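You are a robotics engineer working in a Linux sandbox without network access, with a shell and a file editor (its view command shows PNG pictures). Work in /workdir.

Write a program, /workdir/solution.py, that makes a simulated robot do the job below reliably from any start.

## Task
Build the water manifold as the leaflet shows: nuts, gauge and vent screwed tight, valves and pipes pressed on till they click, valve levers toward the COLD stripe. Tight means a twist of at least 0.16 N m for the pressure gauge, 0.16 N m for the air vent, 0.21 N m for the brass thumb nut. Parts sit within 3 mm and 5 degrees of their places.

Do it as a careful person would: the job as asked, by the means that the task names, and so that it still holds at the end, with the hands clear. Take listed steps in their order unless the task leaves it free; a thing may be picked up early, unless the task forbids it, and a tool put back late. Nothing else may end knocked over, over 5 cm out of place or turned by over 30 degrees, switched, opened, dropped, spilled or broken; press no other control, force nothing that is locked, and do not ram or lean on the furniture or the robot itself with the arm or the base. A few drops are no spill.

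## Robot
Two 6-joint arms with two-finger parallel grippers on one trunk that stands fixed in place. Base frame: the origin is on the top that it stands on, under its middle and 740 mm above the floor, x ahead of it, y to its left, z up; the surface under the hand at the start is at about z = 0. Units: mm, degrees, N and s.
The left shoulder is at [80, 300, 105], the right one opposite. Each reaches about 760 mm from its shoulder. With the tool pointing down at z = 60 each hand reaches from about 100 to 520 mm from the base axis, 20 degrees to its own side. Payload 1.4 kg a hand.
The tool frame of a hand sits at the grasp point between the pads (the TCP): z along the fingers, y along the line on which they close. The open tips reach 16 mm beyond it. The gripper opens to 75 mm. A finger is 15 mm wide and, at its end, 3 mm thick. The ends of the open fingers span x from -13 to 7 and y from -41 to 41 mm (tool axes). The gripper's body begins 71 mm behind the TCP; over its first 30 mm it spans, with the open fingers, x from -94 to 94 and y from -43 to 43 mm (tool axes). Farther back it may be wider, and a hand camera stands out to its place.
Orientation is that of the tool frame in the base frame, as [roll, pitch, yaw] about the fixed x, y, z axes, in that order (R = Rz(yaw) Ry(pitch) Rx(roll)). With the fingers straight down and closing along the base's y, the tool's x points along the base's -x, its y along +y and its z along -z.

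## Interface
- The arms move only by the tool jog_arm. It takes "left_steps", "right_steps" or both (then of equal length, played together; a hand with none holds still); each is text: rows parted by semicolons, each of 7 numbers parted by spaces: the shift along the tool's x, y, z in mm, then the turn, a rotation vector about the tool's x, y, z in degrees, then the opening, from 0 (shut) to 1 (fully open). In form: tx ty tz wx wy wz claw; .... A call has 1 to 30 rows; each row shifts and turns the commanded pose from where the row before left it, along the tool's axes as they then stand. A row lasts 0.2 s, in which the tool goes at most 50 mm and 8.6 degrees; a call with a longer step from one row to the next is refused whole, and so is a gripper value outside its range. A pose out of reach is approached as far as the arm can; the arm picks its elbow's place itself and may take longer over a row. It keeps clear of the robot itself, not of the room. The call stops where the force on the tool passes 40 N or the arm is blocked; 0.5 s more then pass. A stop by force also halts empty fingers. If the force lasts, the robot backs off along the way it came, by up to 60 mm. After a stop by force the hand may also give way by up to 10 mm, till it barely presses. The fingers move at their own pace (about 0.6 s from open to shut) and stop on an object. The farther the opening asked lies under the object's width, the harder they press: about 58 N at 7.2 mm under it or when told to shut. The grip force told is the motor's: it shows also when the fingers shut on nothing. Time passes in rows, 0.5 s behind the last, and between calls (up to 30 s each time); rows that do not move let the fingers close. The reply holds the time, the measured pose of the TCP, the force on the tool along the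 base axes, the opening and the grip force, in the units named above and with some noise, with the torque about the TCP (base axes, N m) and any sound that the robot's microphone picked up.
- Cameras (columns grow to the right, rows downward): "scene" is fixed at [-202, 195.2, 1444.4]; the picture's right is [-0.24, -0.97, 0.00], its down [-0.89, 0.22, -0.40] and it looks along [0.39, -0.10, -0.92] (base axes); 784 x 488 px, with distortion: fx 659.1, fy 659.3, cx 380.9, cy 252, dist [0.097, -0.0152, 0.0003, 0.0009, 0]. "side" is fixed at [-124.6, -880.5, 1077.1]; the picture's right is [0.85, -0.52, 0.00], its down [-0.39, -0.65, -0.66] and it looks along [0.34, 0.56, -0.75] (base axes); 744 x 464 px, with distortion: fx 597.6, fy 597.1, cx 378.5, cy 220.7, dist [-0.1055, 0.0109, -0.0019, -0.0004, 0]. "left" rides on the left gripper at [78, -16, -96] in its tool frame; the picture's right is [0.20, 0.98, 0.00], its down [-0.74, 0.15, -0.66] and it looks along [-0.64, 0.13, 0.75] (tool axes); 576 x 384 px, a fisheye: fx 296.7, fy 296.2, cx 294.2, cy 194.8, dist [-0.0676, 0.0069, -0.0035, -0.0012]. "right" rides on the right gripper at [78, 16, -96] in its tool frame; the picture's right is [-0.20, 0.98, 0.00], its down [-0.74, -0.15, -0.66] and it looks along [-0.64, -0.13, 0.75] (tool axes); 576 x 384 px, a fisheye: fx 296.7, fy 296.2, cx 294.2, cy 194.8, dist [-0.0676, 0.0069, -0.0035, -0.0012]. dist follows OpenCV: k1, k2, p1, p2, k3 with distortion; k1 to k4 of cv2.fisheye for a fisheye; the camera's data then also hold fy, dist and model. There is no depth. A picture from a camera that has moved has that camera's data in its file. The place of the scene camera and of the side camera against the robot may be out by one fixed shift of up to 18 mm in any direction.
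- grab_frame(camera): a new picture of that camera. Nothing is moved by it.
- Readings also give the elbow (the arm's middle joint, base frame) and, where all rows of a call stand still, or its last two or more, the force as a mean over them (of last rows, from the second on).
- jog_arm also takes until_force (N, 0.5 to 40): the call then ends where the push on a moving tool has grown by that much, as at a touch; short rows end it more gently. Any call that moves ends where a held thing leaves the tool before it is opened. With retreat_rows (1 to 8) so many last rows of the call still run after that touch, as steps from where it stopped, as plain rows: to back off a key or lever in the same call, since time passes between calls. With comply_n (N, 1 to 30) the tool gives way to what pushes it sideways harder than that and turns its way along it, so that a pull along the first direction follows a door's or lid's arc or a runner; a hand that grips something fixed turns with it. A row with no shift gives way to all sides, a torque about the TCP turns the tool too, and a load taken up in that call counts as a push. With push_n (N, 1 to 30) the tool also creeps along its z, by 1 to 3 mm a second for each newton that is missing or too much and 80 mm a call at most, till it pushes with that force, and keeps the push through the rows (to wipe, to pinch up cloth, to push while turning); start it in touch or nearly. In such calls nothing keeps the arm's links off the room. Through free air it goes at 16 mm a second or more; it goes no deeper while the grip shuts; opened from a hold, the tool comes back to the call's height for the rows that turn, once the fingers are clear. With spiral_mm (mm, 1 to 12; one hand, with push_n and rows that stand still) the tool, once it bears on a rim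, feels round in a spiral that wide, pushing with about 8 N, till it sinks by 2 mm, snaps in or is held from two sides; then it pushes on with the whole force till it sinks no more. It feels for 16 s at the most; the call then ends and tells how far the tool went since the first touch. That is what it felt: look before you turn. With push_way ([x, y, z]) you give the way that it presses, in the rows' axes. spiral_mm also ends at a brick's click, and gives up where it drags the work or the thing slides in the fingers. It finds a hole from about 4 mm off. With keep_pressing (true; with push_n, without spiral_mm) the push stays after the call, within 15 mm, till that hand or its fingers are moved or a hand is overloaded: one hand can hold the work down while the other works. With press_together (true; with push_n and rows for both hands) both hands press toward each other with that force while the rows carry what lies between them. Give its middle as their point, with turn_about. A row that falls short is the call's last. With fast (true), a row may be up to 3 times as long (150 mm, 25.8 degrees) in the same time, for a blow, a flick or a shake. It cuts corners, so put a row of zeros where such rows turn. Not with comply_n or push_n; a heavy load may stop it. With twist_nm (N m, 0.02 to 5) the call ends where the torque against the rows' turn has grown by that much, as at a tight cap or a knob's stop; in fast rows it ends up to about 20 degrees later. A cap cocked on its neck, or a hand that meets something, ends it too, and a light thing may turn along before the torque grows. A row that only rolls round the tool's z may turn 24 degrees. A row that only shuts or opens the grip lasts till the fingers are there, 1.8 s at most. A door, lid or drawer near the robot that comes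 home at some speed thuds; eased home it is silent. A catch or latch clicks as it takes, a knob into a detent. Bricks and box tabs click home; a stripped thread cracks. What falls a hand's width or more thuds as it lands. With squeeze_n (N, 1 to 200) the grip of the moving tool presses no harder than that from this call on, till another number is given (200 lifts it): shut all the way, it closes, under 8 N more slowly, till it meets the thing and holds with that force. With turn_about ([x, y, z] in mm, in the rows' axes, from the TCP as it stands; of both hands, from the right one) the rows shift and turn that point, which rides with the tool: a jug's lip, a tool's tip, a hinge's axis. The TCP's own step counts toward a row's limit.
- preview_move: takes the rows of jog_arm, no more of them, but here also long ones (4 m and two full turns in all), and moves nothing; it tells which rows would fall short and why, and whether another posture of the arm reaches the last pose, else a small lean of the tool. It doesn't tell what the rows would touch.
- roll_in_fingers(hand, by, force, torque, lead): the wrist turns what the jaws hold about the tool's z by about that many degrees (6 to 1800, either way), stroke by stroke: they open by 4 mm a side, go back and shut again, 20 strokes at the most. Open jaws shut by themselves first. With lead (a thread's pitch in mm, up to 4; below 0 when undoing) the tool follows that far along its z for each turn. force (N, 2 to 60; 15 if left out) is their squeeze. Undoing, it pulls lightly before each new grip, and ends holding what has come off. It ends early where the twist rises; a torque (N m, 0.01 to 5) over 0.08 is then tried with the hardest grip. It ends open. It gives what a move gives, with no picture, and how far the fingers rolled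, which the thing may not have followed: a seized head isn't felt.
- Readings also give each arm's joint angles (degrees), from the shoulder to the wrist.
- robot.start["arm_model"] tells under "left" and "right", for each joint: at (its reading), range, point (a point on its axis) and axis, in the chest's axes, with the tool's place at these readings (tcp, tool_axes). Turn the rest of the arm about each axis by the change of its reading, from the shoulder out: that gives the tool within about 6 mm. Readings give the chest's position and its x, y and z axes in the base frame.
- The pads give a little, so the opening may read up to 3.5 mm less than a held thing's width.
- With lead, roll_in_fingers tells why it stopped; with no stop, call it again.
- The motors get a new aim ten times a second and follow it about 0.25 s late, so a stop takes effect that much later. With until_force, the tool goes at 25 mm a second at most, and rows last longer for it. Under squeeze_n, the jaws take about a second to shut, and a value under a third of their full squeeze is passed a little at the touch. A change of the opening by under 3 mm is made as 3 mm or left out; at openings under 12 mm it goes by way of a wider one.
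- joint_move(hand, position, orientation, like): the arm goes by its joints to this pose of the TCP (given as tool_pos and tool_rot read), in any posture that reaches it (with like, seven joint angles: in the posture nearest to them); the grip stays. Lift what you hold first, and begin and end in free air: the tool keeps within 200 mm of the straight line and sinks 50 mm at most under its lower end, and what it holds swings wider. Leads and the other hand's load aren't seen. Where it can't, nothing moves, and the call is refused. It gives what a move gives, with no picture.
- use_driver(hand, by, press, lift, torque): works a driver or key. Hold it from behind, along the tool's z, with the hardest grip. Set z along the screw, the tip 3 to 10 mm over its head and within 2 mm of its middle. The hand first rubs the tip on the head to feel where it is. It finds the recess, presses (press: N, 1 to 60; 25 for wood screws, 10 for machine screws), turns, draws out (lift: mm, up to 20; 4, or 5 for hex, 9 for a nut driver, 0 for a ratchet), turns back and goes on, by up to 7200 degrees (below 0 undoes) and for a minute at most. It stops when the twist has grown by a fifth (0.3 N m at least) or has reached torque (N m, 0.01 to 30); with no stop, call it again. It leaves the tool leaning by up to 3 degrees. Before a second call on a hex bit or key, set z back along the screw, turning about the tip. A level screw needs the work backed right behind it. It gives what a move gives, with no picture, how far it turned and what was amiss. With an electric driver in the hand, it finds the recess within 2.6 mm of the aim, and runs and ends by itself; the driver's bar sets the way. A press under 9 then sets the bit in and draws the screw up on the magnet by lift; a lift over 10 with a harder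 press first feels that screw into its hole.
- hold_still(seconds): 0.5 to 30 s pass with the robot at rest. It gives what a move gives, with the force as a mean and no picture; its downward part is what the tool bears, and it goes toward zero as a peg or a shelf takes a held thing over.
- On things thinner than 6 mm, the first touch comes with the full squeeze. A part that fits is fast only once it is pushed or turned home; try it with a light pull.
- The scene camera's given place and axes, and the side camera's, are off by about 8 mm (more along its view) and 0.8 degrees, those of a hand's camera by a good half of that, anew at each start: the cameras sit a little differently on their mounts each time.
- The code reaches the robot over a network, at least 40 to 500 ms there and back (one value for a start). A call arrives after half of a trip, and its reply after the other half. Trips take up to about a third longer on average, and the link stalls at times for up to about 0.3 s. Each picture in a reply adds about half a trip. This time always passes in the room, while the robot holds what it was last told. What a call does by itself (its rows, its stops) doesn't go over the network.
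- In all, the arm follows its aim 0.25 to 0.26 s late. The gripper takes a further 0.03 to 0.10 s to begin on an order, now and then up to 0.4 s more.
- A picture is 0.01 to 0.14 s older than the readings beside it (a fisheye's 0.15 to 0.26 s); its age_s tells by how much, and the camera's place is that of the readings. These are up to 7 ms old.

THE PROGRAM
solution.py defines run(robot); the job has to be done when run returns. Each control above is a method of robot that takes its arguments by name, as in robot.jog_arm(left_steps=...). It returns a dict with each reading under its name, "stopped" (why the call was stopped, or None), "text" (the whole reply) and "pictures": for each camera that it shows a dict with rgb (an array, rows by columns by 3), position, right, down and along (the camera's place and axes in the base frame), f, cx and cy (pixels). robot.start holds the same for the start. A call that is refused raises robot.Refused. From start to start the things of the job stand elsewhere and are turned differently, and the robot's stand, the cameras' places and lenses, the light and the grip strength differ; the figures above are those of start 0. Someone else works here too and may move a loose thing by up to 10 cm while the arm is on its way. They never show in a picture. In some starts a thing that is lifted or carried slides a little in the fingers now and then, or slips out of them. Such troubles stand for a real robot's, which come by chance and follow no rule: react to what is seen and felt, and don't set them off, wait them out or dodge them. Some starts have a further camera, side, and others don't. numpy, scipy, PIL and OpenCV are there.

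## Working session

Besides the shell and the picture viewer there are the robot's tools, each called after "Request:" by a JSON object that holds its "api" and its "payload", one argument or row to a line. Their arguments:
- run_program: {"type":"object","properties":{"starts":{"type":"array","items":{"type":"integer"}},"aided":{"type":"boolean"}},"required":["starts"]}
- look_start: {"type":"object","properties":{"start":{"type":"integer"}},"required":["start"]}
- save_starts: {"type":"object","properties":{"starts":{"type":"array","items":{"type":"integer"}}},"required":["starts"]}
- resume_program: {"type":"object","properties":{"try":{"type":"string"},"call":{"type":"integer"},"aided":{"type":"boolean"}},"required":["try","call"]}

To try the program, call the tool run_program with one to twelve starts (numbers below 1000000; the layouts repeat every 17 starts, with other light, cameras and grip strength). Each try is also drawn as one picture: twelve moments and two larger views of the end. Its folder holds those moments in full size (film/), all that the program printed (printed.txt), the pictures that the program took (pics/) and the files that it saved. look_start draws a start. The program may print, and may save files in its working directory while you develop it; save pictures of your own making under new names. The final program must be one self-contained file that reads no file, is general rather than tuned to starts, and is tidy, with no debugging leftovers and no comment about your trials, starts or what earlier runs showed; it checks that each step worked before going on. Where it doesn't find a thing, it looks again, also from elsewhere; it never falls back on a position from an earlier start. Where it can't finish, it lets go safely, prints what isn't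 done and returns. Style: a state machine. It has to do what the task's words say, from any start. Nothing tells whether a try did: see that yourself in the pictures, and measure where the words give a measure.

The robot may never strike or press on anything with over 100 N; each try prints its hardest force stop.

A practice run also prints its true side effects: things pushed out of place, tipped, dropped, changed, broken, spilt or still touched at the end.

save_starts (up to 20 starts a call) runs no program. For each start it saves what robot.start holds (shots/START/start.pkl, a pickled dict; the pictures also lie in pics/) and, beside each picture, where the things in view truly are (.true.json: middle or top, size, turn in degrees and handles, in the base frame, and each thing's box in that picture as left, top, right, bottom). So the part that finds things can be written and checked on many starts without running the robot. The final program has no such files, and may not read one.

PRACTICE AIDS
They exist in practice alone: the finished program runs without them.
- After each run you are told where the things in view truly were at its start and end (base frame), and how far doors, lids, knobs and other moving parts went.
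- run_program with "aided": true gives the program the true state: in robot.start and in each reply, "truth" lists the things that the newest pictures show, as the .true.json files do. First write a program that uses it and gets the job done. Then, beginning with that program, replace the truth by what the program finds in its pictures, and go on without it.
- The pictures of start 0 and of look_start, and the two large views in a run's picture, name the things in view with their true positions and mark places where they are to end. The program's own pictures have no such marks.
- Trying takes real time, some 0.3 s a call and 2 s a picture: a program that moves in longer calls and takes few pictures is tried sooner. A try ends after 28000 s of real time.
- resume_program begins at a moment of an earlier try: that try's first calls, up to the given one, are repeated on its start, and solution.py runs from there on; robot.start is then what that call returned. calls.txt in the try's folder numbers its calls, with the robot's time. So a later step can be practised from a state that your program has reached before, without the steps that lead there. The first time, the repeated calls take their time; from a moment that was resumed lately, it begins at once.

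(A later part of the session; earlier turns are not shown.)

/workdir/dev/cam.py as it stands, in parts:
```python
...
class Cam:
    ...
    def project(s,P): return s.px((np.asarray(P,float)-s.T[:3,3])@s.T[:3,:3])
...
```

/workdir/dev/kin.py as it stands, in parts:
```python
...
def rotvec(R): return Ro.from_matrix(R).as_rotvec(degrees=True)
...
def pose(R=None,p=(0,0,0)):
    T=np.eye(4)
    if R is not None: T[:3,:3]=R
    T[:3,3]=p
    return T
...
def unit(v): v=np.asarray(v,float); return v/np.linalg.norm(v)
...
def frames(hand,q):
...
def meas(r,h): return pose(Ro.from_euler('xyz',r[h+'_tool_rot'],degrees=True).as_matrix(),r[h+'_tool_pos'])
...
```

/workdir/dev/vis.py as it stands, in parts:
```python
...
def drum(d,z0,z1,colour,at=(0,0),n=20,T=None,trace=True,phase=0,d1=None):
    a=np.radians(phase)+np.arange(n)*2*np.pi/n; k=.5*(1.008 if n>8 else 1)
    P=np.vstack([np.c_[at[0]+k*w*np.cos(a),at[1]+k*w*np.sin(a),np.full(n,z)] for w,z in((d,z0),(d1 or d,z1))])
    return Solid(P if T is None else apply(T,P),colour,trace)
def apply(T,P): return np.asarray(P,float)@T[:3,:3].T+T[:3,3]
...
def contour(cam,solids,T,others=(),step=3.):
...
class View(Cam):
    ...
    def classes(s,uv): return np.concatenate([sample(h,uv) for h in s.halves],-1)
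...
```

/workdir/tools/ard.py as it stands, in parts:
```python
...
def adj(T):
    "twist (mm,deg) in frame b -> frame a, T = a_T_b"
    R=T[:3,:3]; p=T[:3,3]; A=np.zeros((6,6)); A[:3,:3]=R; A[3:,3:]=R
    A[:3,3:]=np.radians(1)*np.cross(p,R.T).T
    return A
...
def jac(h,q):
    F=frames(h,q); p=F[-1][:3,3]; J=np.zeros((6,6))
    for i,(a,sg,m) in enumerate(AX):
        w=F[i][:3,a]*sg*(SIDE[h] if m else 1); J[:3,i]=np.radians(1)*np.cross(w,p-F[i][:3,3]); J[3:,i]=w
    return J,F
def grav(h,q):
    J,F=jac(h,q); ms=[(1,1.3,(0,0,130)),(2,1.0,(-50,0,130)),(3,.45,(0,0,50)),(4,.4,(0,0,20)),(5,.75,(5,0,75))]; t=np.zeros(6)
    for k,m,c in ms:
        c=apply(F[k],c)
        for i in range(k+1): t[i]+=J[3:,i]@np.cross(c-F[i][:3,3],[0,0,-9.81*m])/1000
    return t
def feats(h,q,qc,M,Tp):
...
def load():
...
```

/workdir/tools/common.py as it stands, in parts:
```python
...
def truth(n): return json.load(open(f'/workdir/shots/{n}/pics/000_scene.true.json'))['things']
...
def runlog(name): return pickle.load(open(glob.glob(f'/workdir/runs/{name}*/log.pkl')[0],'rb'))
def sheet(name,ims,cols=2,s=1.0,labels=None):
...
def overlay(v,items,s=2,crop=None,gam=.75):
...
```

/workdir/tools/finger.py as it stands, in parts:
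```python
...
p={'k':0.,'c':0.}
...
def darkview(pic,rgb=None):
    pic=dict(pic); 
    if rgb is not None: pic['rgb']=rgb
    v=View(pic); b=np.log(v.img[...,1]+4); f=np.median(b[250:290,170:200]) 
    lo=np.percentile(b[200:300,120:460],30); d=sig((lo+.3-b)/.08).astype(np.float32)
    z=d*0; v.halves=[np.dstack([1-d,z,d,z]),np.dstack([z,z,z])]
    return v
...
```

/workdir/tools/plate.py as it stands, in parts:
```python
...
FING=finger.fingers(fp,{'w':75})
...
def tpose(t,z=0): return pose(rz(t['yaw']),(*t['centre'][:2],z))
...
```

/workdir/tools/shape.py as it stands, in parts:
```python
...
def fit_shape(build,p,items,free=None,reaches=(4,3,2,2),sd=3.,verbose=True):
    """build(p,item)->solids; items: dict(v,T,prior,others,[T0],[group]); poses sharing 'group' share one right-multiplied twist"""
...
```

```bash
cd /workdir/tools && cat > ard2.py <<'E'
from ard import *
from scipy.linalg import block_diag
from scipy.optimize import least_squares
O=pickle.load(open('plate3.pkl','rb')); G={}
for o in O:
    if o['tag']!='early': G.setdefault((o['s'],o['h']),[]).append(o)
def err(Tt,M): return np.r_[Tt[:3,3]-M[:3,3],rotvec(Tt[:3,:3]@M[:3,:3].T)]
D=[]
for (s,h),g in G.items():
    for o in g:
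        o['M']=meas(o['r'],h); o['q']=ik(h,o['M']); o['Tt']=o['T']@inv(o['C'])@inv(o['mount']); o['qc']=ik(h,o['cmd'][h])
    def res(x): return np.concatenate([err(o['Tt'],pose(None,x[6:9])@fk(h,o['q']+x[:6]))*[1,1,1,4,4,4] for o in g]+[x[:6]/2,x[6:]/10])
    x=least_squares(res,np.zeros(9)).x; print(s,h,x,np.sqrt((res(x)[:-9].reshape(-1,6)**2).mean(0))/[1,1,1,4,4,4], 'home',err(pose(None,x[6:9])@fk(h,np.array([0,25,75,81,90,0])+x[:6]),fk(h,np.array([0,25,75,81,90,0])))[:3])
    rows=[]
    for o in g:
        q=o['q']; J,_=jac(h,q); y=err(o['Tt'],fk(h,q+x[:6]))+J@x[:6]
        A=adj(pose(o['T'][:3,:3],o['T'][:3,3]-o['Tt'][:3,3])); cov=A@np.linalg.inv(o['H'])@A.T
        f=feats(h,q,o['qc'],o['M'],o['T'])
        for i in range(6):
            f['sgn%d'%i]=J[:,[i]]*np.tanh((q-o['qc'])[i]/.1)
            f['cyc%d'%i]=J[:,[i]]*[np.sin(np.radians(q[i])),np.cos(np.radians(q[i]))]
            f['cyc2_%d'%i]=J[:,[i]]*[np.sin(np.radians(2*q[i])),np.cos(np.radians(2*q[i]))]
        t=grav(h,q)
        for i in (1,2,3,4,5): f['gs%d'%i]=J[:,[i]]*np.tanh(t[i]/.1); f['gabs%d'%i]=J[:,[i]]*t[i]
        F=frames(h,q)
        for i in range(6):
            B=adj(pose(F[i][:3,:3],F[i][:3,3]-o['M'][:3,3])); f['lkT%d'%i]=B[:,:3]; f['lkR%d'%i]=B[:,3:]
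        rows.append((y,cov,f,J))
    names=list(rows[0][2]); n=len(rows); Fs=[np.vstack([r[2][k] for r in rows]) for k in names]
    K=[F@F.T for F in Fs]+[block_diag(*[r[1] for r in rows]),np.kron(np.eye(n),np.diag([1,1,1,0,0,0])),np.kron(np.eye(n),np.diag([0,0,0,1,1,1]))]+[block_diag(*[np.outer(r[3][:,i],r[3][:,i]) for r in rows]) for i in range(6)]
    D.append((np.concatenate([r[0] for r in rows]),np.array(K),Fs))
nf=len(names); names+=['meas','nT','nR']+['nq%d'%i for i in range(6)]
def f(l):
    v=np.exp(2*l); c=0; gr=0
    for y,K,_ in D:
        C=np.tensordot(v,K,1); Ci=np.linalg.inv(C); a=Ci@y
        c+=.5*y@a+.5*np.linalg.slogdet(C)[1]; gr=gr+np.tensordot(K,Ci-np.outer(a,a),2)*v
    return c,gr
r=minimize(f,np.full(len(names),-1.5),jac=True,method='L-BFGS-B',bounds=[(-6,3)]*len(names),options=dict(maxiter=150)); print(r.fun)
print({k:round(float(np.exp(l)),2) for k,l in zip(names,r.x) if l>-3.8})
v=np.exp(2*r.x); al=[np.linalg.solve(np.tensordot(v,K,1),y) for y,K,_ in D]
for j in range(nf):
    if r.x[j]>-3.5 and D[0][2][j].shape[1]==1: print(names[j],np.array([v[j]*(d[2][j].T@a)[0] for d,a in zip(D,al)]))
E
time python ard2.py
```

```text
17 left [ -0.86  -0.21   0.42  -2.46  -0.14  -0.77 -12.7   -3.32  -0.86] [0.6  0.71 0.53 0.2  0.2  0.21] home [-4.15  2.02 -3.08]
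17 right [ 0.16 -0.    1.61  0.36  0.6   1.02  6.38 -1.62  2.14] [0.8  0.92 0.65 0.11 0.23 0.19] home [-1.48 -1.67 -3.14]
19 left [-0.21 -0.01  0.34  0.3   0.78 -1.91  0.23 -2.45 -1.04] [0.6  0.64 0.38 0.13 0.1  0.13] home [-2.34  2.52 -1.89]
19 right [-0.62  0.59  0.77 -0.27 -0.73  3.   -0.79 -3.59  3.14] [0.91 0.66 0.48 0.13 0.16 0.16] home [-2.46 -2.79 -2.97]
32 left [-0.19  0.01 -0.17 -1.23  0.78 -1.17 -8.28 -1.75 -1.86] [0.49 0.57 0.44 0.16 0.08 0.14] home [-2.47  2.51 -2.27]
32 right [-0.3   0.93  1.06  1.83  0.84 -0.45  7.92 -0.14  2.41] [0.93 0.81 1.16 0.14 0.13 0.16] home [-3.69 -4.62 -4.42]
33 left [-0.2  -0.13  0.77 -0.77 -0.04 -1.19 -2.26 -0.8  -0.4 ] [0.7  1.05 0.5  0.12 0.11 0.18] home [-2.08  1.14 -3.1 ]
33 right [-0.3   0.27  0.25  1.43  0.06  1.32  5.   -0.86 -0.73] [0.8  0.6  0.59 0.11 0.17 0.14] home [-1.81 -1.7  -1.75]
-1639.34289003025
{'off00': 0.22, 'play0': 0.16, 'off1': 0.74, 'offR1': 0.03, 'off01': 0.55, 'play1': 0.03, 'offR2': 0.03, 'off3': 0.46, 'offR3': 0.03, 'off03': 1.78, 'play3': 0.02, 'off4': 0.09, 'off04': 0.47, 'off05': 1.59, 'grav2': 0.08, 'gravR4': 0.1, 'baseT': 0.05, 'baseRR': 0.59, 'toolT': 0.17, 'toolR': 0.1, 'plate': 0.13, 'linT': 0.52, 'linR': 0.1, 'sgn0': 0.08, 'cyc2_1': 0.1, 'sgn4': 0.04, 'sgn5': 0.03, 'gabs1': 0.03, 'gabs2': 0.09, 'gs3': 0.14, 'gs4': 0.15, 'gs5': 0.36, 'gabs5': 0.22, 'lkR1': 0.05, 'lkT4': 0.93, 'lkR4': 0.12, 'lkT5': 0.17, 'lkR5': 0.03, 'meas': 0.41, 'nT': 0.1, 'nq0': 0.07, 'nq3': 0.03, 'nq4': 0.03}
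off00 [-0.39  0.21  0.   -0.22 -0.04 -0.02 -0.2  -0.04]
play0 [ 0.16  0.15 -0.03  0.08  0.09  0.12  0.08  0.28]
off1 [ 0.91  1.27 -0.01  0.31  0.53  0.74  0.64  0.13]
off01 [-0.38 -0.23 -0.65 -0.49 -0.7  -0.63 -0.65 -0.18]
play1 [0.03 0.02 0.03 0.03 0.01 0.06 0.01 0.04]
off3 [-0.5  -0.79 -0.09 -0.25 -0.15 -0.24 -0.41 -0.29]
off03 [-2.27  1.89  0.58  0.81 -1.45  3.19 -0.    1.72]
off4 [-0.01  0.03  0.03 -0.04  0.05  0.   -0.03  0.01]
off04 [-0.65 -0.21  0.27 -0.85  0.14  0.05 -0.43 -0.41]
off05 [-0.42  1.34 -1.55  3.33 -0.86  0.02 -1.06  1.64]
grav2 [-0.02  0.03  0.01  0.02  0.01  0.09  0.1   0.07]
gravR4 [ 0.03  0.01  0.04  0.03  0.03 -0.04 -0.02 -0.04]
sgn0 [ 0.03  0.07  0.13  0.1   0.05  0.06  0.06 -0.03]
sgn4 [0.05 0.04 0.03 0.03 0.03 0.04 0.05 0.03]
gabs1 [0.01 0.02 0.03 0.02 0.01 0.03 0.04 0.02]
gabs2 [0.13 0.09 0.08 0.06 0.07 0.08 0.09 0.03]
gs3 [0.1  0.17 0.17 0.11 0.11 0.16 0.08 0.16]
gs4 [0.14 0.19 0.14 0.19 0.11 0.13 0.14 0.07]
gs5 [ 0.09  0.33  0.24 -0.23  0.43  0.09  0.53  0.12]
gabs5 [ 0.    0.01  0.01 -0.01  0.02  0.    0.02  0.01]
real	0m10.927s
user	0m18.316s
sys	0m0.233s
```

```bash
cd /workdir/tools
cat > parts.py <<'E'
from plate import *
def xdrum(d,x0,x1,z,colour,n=20,phase=0): return drum(d,x0,x1,colour,n=n,phase=phase,T=pose(ry(90),(0,0,z)))
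def bar(p,it):
    c=it['col']; w=p['w']; H=p['H']
    out=[box(-p['l0'],p['l1'],-w,w,0,H,GREY)]
    for s,k in((1,'a'),(-1,'b')): out.append(box(s*p[k+'0'],s*p[k+'1'],-w-p['e'],w+p['e'],0,H+p['e'],c))
    for i in range(4):
        x=p['x0']+p['dx']*i
        out.append(drum(p['hd'],H,p['hh'],BRASS,(x,0),6,phase=p['ph']))
        out+=[drum(p['sd'],H,p['sh']-p['ch'],COPPER,(x,0)),drum(p['sd'],p['sh']-p['ch'],p['sh'],COPPER,(x,0),d1=p['sd']-2*p['ch'])] if i<3 else [drum(p['nd'],H,p['nh'],BRASS,(x,0))]
    out+=[xdrum(p['cd'],-p['cl'],-p['l0'],H/2,BRASS,6,p['ph2']),xdrum(p['cd'],p['l1'],p['jl'],H/2,BRASS,6,p['ph2']),xdrum(p['id'],p['l1'],p['il'],H/2,COPPER)]
    return out
PB=dict(w=13,H=26,l0=150,l1=150,a0=105,a1=117,b0=105,b1=117,e=.4,x0=-90,dx=60,hd=24,hh=32,ph=0,sd=15,sh=54,ch=1,nd=13,nh=44,cd=24,cl=156,jl=154,ph2=0,id=18,il=170)
def valve(p,it):
    c=it['col']; d=p['d']
    return [drum(d,-28+p['ch'],28-p['ch'],BRASS),drum(d,28-p['ch'],28,BRASS,d1=d-2*p['ch']),drum(d-2*p['ch'],-28,-28+p['ch'],BRASS,d1=d),
      drum(p['rd'],p['r0'],p['r1'],c),drum(p['rd'],-p['q1'],-p['q0'],c),drum(p['sd'],10,p['y0'],BRASS,T=pose(rx(90),(0,0,p['sz']))),
      box(-p['lw'],p['lw'],-p['y1'],-p['y0'],p['z0'],p['z1'],c)]
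PV=dict(d=24,ch=1,rd=25,r0=20,r1=26,q0=20,q1=26,sd=9,sz=0,y0=20,y1=25,lw=6,z0=-13,z1=17)
def vent(p,it): return [drum(p['d0'],0,p['z0'],BRASS),drum(p['d'],p['z0'],p['z1'],BRASS),drum(p['d'],p['z1'],p['z2'],BRASS,d1=p['d2']),drum(p['cd'],p['z2'],p['z3'],RED)]
PE=dict(d0=19,z0=14,d=30,z1=43,z2=46,d2=24,cd=11,z3=55)
def gauge(p,it): return [drum(p['d0'],0,p['z0'],BRASS),drum(p['d'],p['z0'],p['z1'],BLACK),drum(p['dd'],p['z1']-1,p['z1']+.2,GREY)]
PG=dict(d0=19,z0=14,d=40,z1=35,dd=37)
def nut(p,it): return [drum(p['d'],0,p['h'],BRASS)]
def clamp(p,it): return [box(-p['w'],p['w'],-p['l'],p['l'],0,p['h'],BLACK)]
def mount_of(L,h):
    E=[e for e in L if e['cam']==h]; e=E[0]
    v=finger.darkview(e['pic'],np.mean([x['pic']['rgb'] for x in E],0).astype(np.uint8)); v.T=inv(meas(e['r'],h))@v.T
    r=fit(v,FING,np.eye(4),[3,3,3,.5,.5,.5],(),(20,12,8,5,3,2,2)); return inv(r['T'])@v.T
def slide(v,S,T,others,rng=24):
    c=contour(v,S,T,others,4.); sh=np.array([(x,y,0) for x in range(-rng,rng+1,2) for y in range(-rng,rng+1,2)],float)
    uv=v.project(apply(T,c['P'])[None]+sh[:,None]); i=np.arange(len(c['P']))
    sc=(v.classes(uv-c['n']*2.5)[:,i,c['inner']]-v.classes(uv+c['n']*2.5)[:,i,c['inner']]).sum(1)
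    return pose(None,sh[sc.argmax()])@T
if __name__=='__main__':
    L=runlog('004'); mt={h:mount_of(L,h) for h in SIDE}; tr=truth(0)
    def V(i):
        e=L[i]; h=e['cam']; M=meas(e['r'],h); return View(e['pic'],T=M@mt[h]),[(FING,M)]
    items=[]
    for i in range(4):
        v,o=V(i)
        for t in L[i]['truth']:
            if 'banded' in t['name']:
                it=dict(v=v,others=o,col=RED if 'red' in t['name'] else BLUE,prior=[20,20,20,4,4,4]); it['key']=it['col']; S=bar(PB,it)
                T=slide(v,S,tpose(t)@pose(None,(-7,0,0)),o); r=fit(v,S,T,[10,10,10,3,3,3],o,(12,8,5,3)); print(i,t['name'],r['score'],r['n']); it['T']=r['T']
                if r['n']>100: items.append(it)
    best=None
    for ph in (0,30):
      for ph2 in (0,30):
        its=[dict(i) for i in items]; p=dict(PB,ph=ph,ph2=ph2); fit_shape(bar,p,its,[k for k in p if k not in('ph','ph2','dx','x0')],reaches=(8,6,5,4,3,3,2,2,2),verbose=False); w=sum(i['res']['w'].sum() for i in its); print(ph,ph2,w)
        if best is None or w>best[0]: best=(w,its)
    sheet('a',[overlay(it['v'],[it['res']],2,(60,0,520,260)) for it in best[1][:6]],2)
E
python parts.py
```

```text
Traceback (most recent call last):
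  File "/workdir/tools/parts.py", line 42, in <module>
    for t in L[i]['truth']:
             ~~~~^^^^^^^^^
TypeError: 'NoneType' object is not iterable
```

View /workdir/v/a.png

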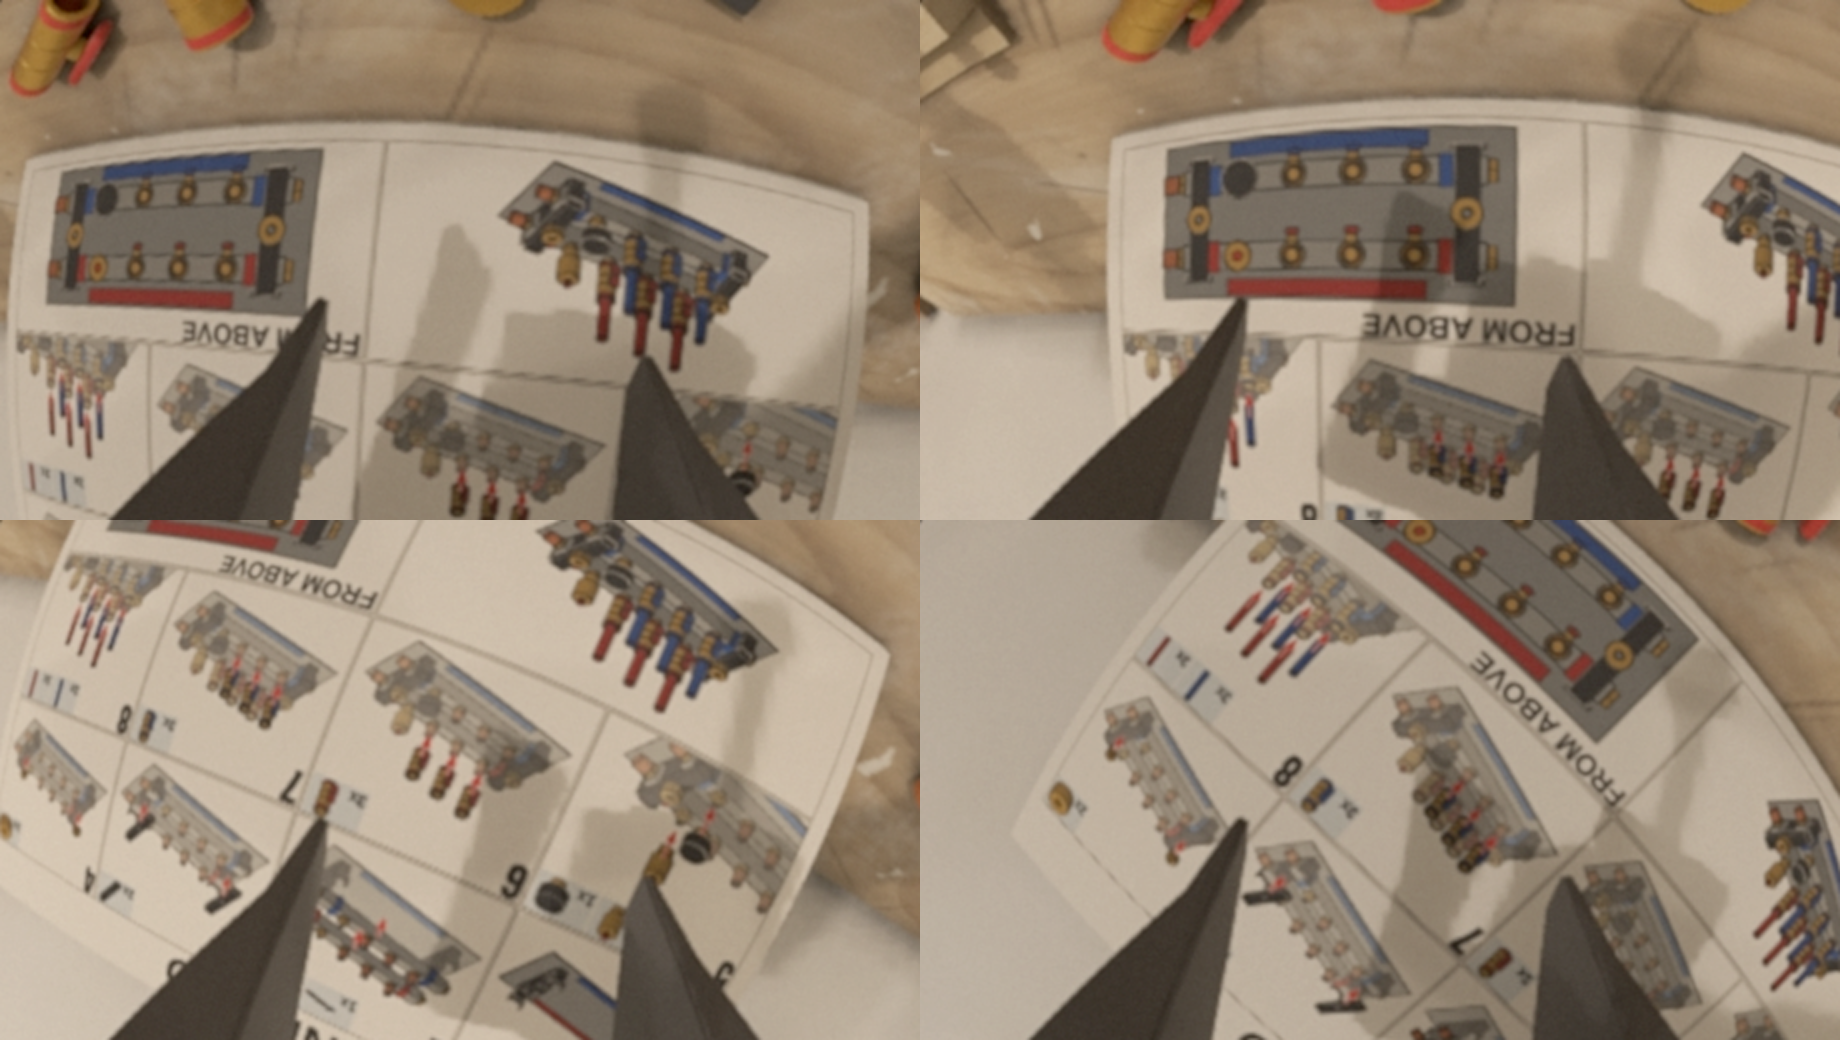

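```bash
cd /workdir/tools && python - <<'E'
import re
s=open('parts.py').read()
s=s.replace("for t in L[i]['truth']:\n            if 'banded' in t['name']:","for t in tr:\n            if 'banded' in t['name']:")
s=s.replace("T=slide(v,S,tpose(t)@pose(None,(-7,0,0)),o); r=fit(v,S,T,[10,10,10,3,3,3],o,(12,8,5,3))","r=max((fit(v,S,slide(v,S,tpose(t)@pose(rz(a),(-7,0,0)),o,100 if 'red' in t['name'] else 24),[10,10,10,3,3,3],o,(12,8,5,3)) for a in (-8,0,8)),key=lambda r:r['score']*r['n'])")
open('parts.py','w').write(s)
E
python parts.py
```

```text
0 red banded manifold bar 0.325510187689589 347
0 blue banded manifold bar 0.35585052369794845 343
1 red banded manifold bar 0.30383312588194555 358
1 blue banded manifold bar 0.27369019397548316 482
2 red banded manifold bar 0.36658636900451663 308
2 blue banded manifold bar 0.3171507483420515 375
3 red banded manifold bar 0.3604327606390152 324
3 blue banded manifold bar 0.3596253437735483 191
w=12.23(0.10) H=28.76(0.48) l0=154.21(0.40) l1=151.43(0.86) a0=105.68(2.38) a1=119.90(0.60) b0=111.10(0.23) b1=122.91(0.32) e=2.84(0.11) hd=26.25(0.29) hh=32.52(0.69) sd=16.23(0.20) sh=51.77(0.60) ch=-0.75(0.16) nd=11.61(1.33) nh=41.29(0.73) cd=24.88(0.74) cl=162.90(0.46) jl=157.13(1.12) id=21.26(0.99) il=176.84(1.45)
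0 0 765.3257150694432
w=12.22(0.10) H=28.81(0.49) l0=154.03(0.41) l1=151.75(0.86) a0=105.72(2.39) a1=120.13(0.61) b0=111.04(0.22) b1=122.85(0.31) e=2.84(0.11) hd=26.30(0.29) hh=32.31(0.71) sd=16.22(0.19) sh=51.75(0.61) ch=-0.69(0.16) nd=11.48(1.30) nh=41.54(0.82) cd=24.38(0.68) cl=162.63(0.46) jl=156.48(1.50) id=21.40(1.11) il=177.22(1.47)
0 30 764.9474409187168
w=12.50(0.09) H=28.59(0.54) l0=155.34(0.36) l1=153.54(0.81) a0=105.40(2.82) a1=121.78(0.52) b0=111.45(0.18) b1=123.74(0.29) e=2.90(0.11) hd=24.63(0.18) hh=34.49(0.65) sd=16.43(0.17) sh=53.59(0.63) ch=-0.36(0.14) nd=11.66(1.16) nh=42.12(0.88) cd=25.41(0.65) cl=164.03(0.42) jl=159.05(1.24) id=21.73(1.06) il=177.83(1.57)
30 0 887.0683103600187
w=12.50(0.09) H=28.77(0.49) l0=155.34(0.36) l1=153.60(0.83) a0=105.58(1.52) a1=121.90(0.52) b0=111.45(0.18) b1=123.77(0.29) e=2.88(0.11) hd=24.63(0.18) hh=34.72(0.61) sd=16.44(0.17) sh=53.97(0.61) ch=-0.32(0.14) nd=11.56(1.16) nh=42.15(0.77) cd=25.72(0.63) cl=164.05(0.42) jl=157.96(1.67) id=21.83(1.07) il=178.13(1.57)
30 30 875.6841613943136
```

View /workdir/v/a.png

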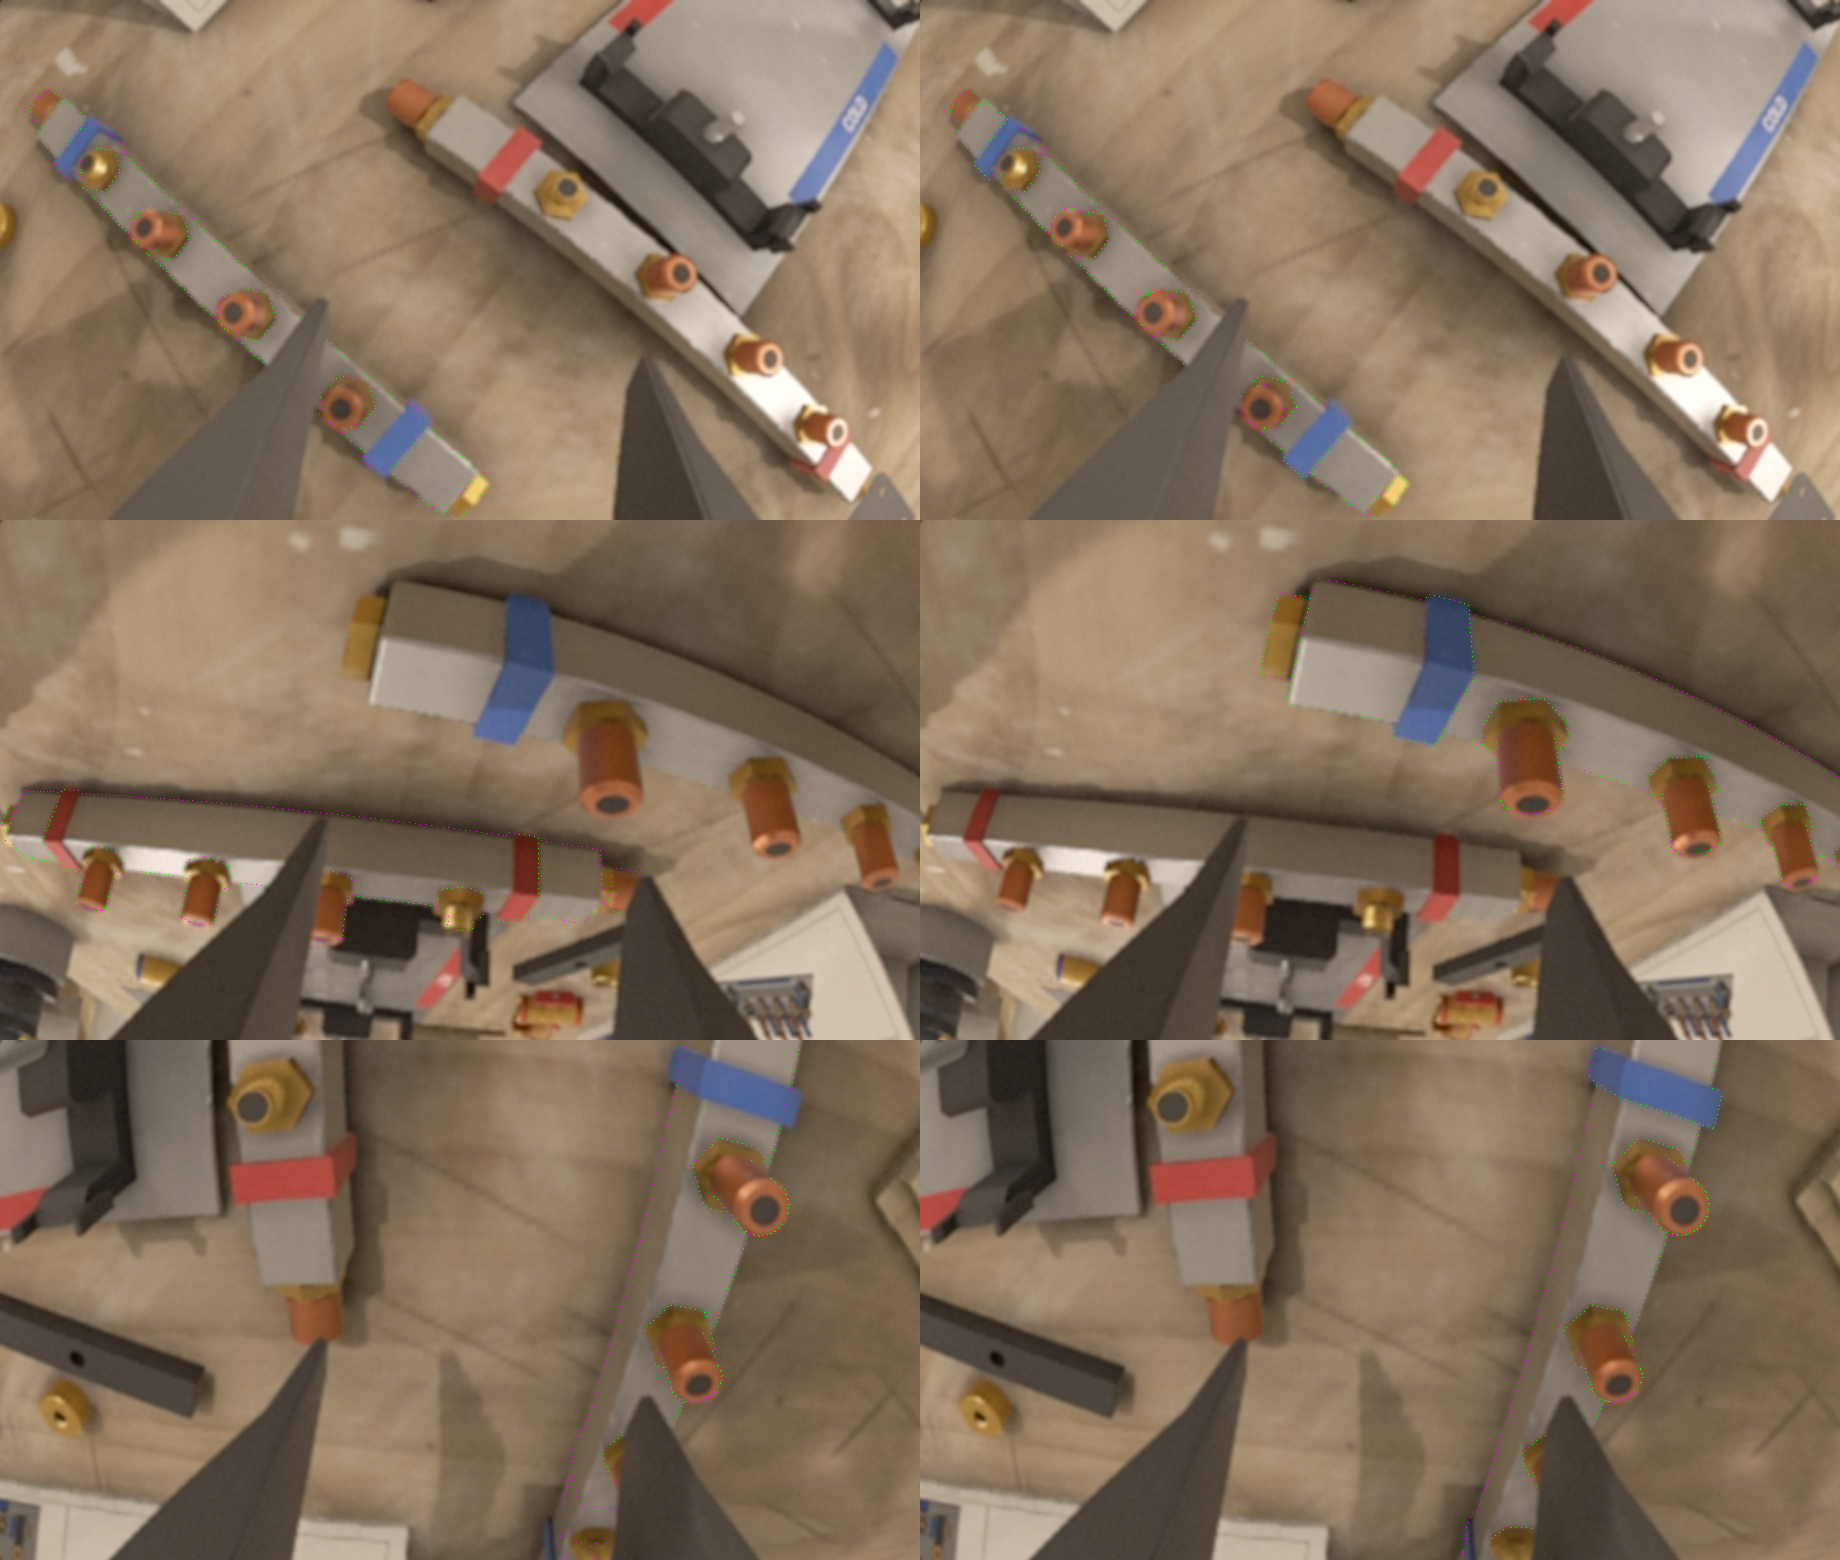

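```bash
cd /workdir/tools && cat > stiff.py <<'E'
from ard import *
O=pickle.load(open('plate3.pkl','rb'))
for key in sorted({(o['s'],o['h']) for o in O}):
    X=[];Y=[];Gv=[]
    for o in O:
        if (o['s'],o['h'])!=key or o['tag']=='early': continue
        h=o['h']; r=o['r']; q=ik(h,meas(r,h)); J,_=jac(h,q)
        tau=J[:3].T@np.array(r.get(h+'_mean force',r[h+'_wrist_force']))/1000/np.radians(1)+J[3:].T@np.array(r[h+'_moment'])
        X.append(q-ik(h,o['cmd'][h])); Y.append(tau); Gv.append(grav(h,q))
    X=np.array(X);Y=np.array(Y)
    k=[np.polyfit(np.radians(X[:,i]),Y[:,i],1) for i in range(6)]
    print(key,'kp',np.array([a[0] for a in k]).round(0),'b',np.array([a[1] for a in k]),'res',np.array([np.std(Y[:,i]-np.polyval(k[i],np.radians(X[:,i]))) for i in range(6)]))
    print('     lo',np.percentile(X,8,0),'hi',np.percentile(X,92,0))
    if key==(17,'left'): print(np.c_[X[:,1:4],Y[:,1:4],np.array(Gv)[:,1:4]][::2])
E
python stiff.py
```

```text
(17, 'left') kp [ 12. -18.  54. -32.  -2.   2.] b [ 0.05  0.15  0.19  0.22  0.03 -0.05] res [0.25 0.35 0.69 0.62 0.1  0.12]
     lo [-0.23 -0.76 -0.83 -0.56 -0.4  -0.56] hi [0.4  0.9  0.99 0.56 0.57 0.61]
[[-0.35  0.68 -0.56  0.58  1.29  0.88  7.85  5.54  0.29]
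 [-0.62  0.86 -0.51  0.53  1.44  0.9   6.35  5.53  0.21]
 [-0.78  1.01 -0.58  0.53  1.49  0.95  7.16  5.25  0.07]
 [ 0.36  0.42 -0.23  0.56  0.9   0.37  7.24  5.2   0.04]
 [ 0.66  0.32  0.28  0.47  0.67  0.27  7.25  5.24  0.08]
 [ 0.65 -0.72  0.16 -0.3  -0.78 -0.52  7.26  5.23  0.05]
 [-0.29  0.26  0.04  0.15  0.65  0.54  8.91  5.32  0.05]
 [-0.55 -0.34  0.2  -0.34 -0.24  0.06  7.36  5.55  0.27]
 [-1.57  2.44 -1.35  0.6   1.28  0.91  9.63  5.23 -0.06]
 [-0.17  0.81  0.38  0.52  0.77  0.47  9.79  5.25 -0.03]
 [-0.7   0.52 -0.17  0.52  1.18  0.86  9.79  5.17 -0.11]
 [ 0.1  -0.26  0.83  0.81  1.42  0.98  9.86  5.24 -0.03]
 [ 1.08 -1.37  0.4  -0.26 -1.23 -0.82  8.44  5.22 -0.09]
 [ 0.75 -0.43  0.2  -0.06 -0.52 -0.45  8.48  5.17 -0.12]]
(17, 'right') kp [ 21. -24.  84. -28.  -0.   1.] b [-0.08  0.22  0.03 -0.02  0.02  0.03] res [0.17 0.41 0.64 0.8  0.09 0.13]
     lo [-0.3  -0.62 -0.79 -0.69 -0.43 -0.49] hi [0.36 0.96 0.9  0.54 0.42 0.56]
(19, 'left') kp [ 32. -16.  83. -21.   0.   6.] b [ 0.02  0.05  0.21  0.13 -0.    0.01] res [0.18 0.29 0.55 0.58 0.1  0.09]
     lo [-0.28 -0.75 -0.67 -0.51 -0.44 -0.67] hi [0.17 0.81 0.73 0.49 0.42 0.31]
(19, 'right') kp [24. -8. 70. -4.  3. 10.] b [-0.14  0.05  0.02  0.2  -0.    0.03] res [0.26 0.41 0.6  0.62 0.11 0.09]
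     lo [-0.34 -0.93 -0.4  -0.63 -0.52 -0.56] hi [0.43 0.67 1.02 0.59 0.6  0.65]
(32, 'left') kp [ 14. -19.  70. -24.   3.   5.] b [-0.01  0.04 -0.03  0.12 -0.02  0.  ] res [0.18 0.29 0.5  0.51 0.09 0.09]
     lo [-0.27 -0.51 -0.7  -0.56 -0.55 -0.45] hi [0.42 0.64 0.83 0.51 0.59 0.59]
(32, 'right') kp [ 18. -13.  63. -21.   4.   7.] b [-0.13  0.03  0.03  0.21  0.    0.04] res [0.21 0.39 0.57 0.62 0.09 0.1 ]
     lo [-0.34 -0.96 -0.88 -0.64 -0.56 -0.54] hi [0.26 0.84 1.   0.53 0.56 0.57]
(33, 'left') kp [ 19. -12.  74. -22.   0.   6.] b [-0.07  0.15  0.21  0.23 -0.01  0.01] res [0.19 0.35 0.57 0.53 0.14 0.1 ]
     lo [-0.36 -0.66 -0.72 -0.55 -0.45 -0.52] hi [0.5  0.65 0.75 0.72 0.6  0.68]
(33, 'right') kp [ 36. -14.  76. -42.   2.   3.] b [-0.18  0.04 -0.03  0.01 -0.01  0.04] res [0.3  0.36 0.49 0.64 0.11 0.11]
     lo [-0.06 -1.01 -0.65 -0.74 -0.43 -0.25] hi [0.48 0.87 1.22 0.42 0.7  0.78]
```

```bash
cd /workdir/tools && python -c "
from common import *
L=runlog('006')
print([(i,e['cam'],e['tag']) for i,e in enumerate(L)])
ims=[]
for e in L[12:]:
    v=Cam(e['pic'])
    for h in SIDE:
        M=meas(e['r'],h); c=v.project(apply(M,[-20,0,-90])); 
        if not(20<c[0]<v.rgb.shape[1]-20 and 20<c[1]<v.rgb.shape[0]-20): continue
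        s=4; x0,y0=int(c[0]-57),int(c[1]-57)
        im=cv2.warpAffine((255*(v.rgb/255.)**.55).astype(np.uint8),np.array([[s,0,-x0*s],[0,s,-y0*s]],float),(456,456),flags=cv2.INTER_CUBIC)
        for P,col in(([0,0,0],(255,0,0)),(CAM[h][:3,3],(0,255,0)),([-44,0,-166.3],(0,0,255)),([-94,0,-71],(255,255,0))):
            p=(v.project(apply(M,P))-[x0,y0])*s; cv2.circle(im,tuple(p.astype(int)),3,col,-1)
        ims.append(im)
print(len(ims)); sheet('a',ims[:12],4)
"
```

```text
[(0, 'left', 'open'), (1, 'right', 'open'), (2, 'left', 'open'), (3, 'right', 'open'), (4, 'left', 'open'), (5, 'right', 'open'), (6, 'left', 'open'), (7, 'right', 'open'), (8, 'left', 'open'), (9, 'right', 'open'), (10, 'left', 'open'), (11, 'right', 'open'), (12, 'left', 'grip'), (13, 'left', 'grip'), (14, 'left', 'grip'), (15, 'left', 'grip'), (16, 'left', 'grip'), (17, 'left', 'grip'), (18, 'left', 'grip'), (19, 'left', 'grip'), (20, 'left', 'grip'), (21, 'left', 'grip'), (22, 'left', 'grip'), (23, 'left', 'grip'), (24, 'left', 'grip'), (25, 'left', 'grip')]
14
```

View /workdir/v/a.png

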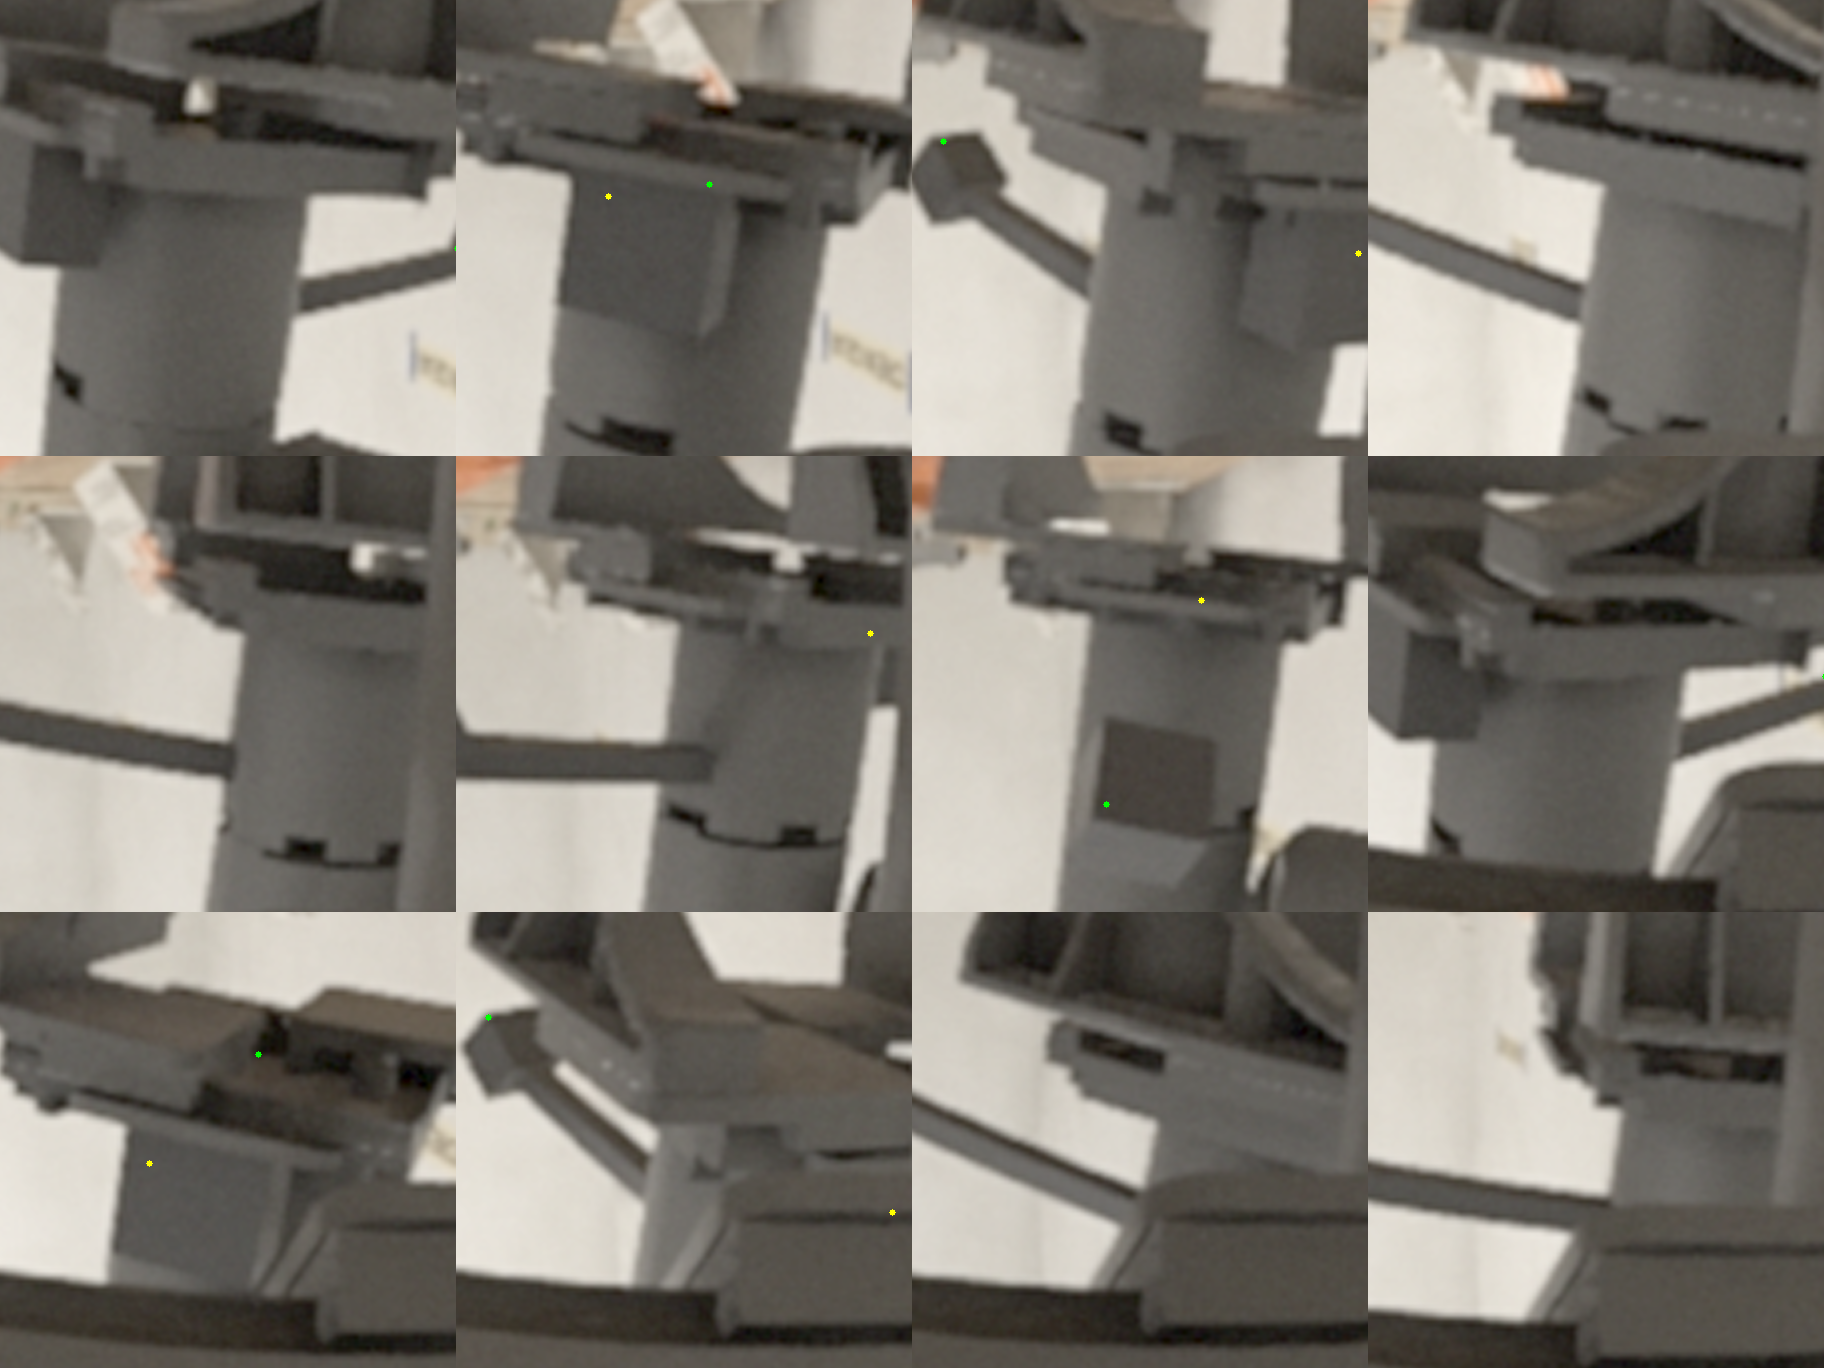

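```bash
cd /workdir/tools && python -c "
from common import *
L=runlog('006'); ims=[]
E=L[12:]
d=[unit(apply(inv(meas(e['r'],'right')),np.array(e['pic']['position']))-[-20,0,-90]) for e in E]
for ax,pick in ((0,np.argmax([x[1] for x in d])),(0,np.argmin([x[1] for x in d])),(1,np.argmin([x[0] for x in d]))):
    e=E[pick]; v=Cam(e['pic']); M=meas(e['r'],'right'); print(d[pick],np.linalg.norm(M[:3,3]-v.T[:3,3]))
    A,Z=np.meshgrid(np.arange(-130,120,.5),np.arange(-260,40,.5))
    P=np.stack([A,A*0,Z],-1) if ax==0 else np.stack([A*0-44,A,Z],-1)
    uv=v.project(apply(M,P)).astype(np.float32); im=cv2.remap((255*(v.rgb/255.)**.55).astype(np.uint8),uv[...,0],uv[...,1],cv2.INTER_CUBIC)
    for a in range(-120,120,20):
        for z in range(-260,40,20): cv2.circle(im,(2*(a+130),2*(z+260)),2 if a and z else 3,(255,0,0) if a and z else (0,255,0),-1)
    ims.append(im)
sheet('a',ims,3)
"
```

```text
[0.22 0.96 0.17] 290.97343521359466
[-0.6  -0.77  0.21] 292.23475152691884
[-0.96 -0.19  0.22] 290.45032277482494
```

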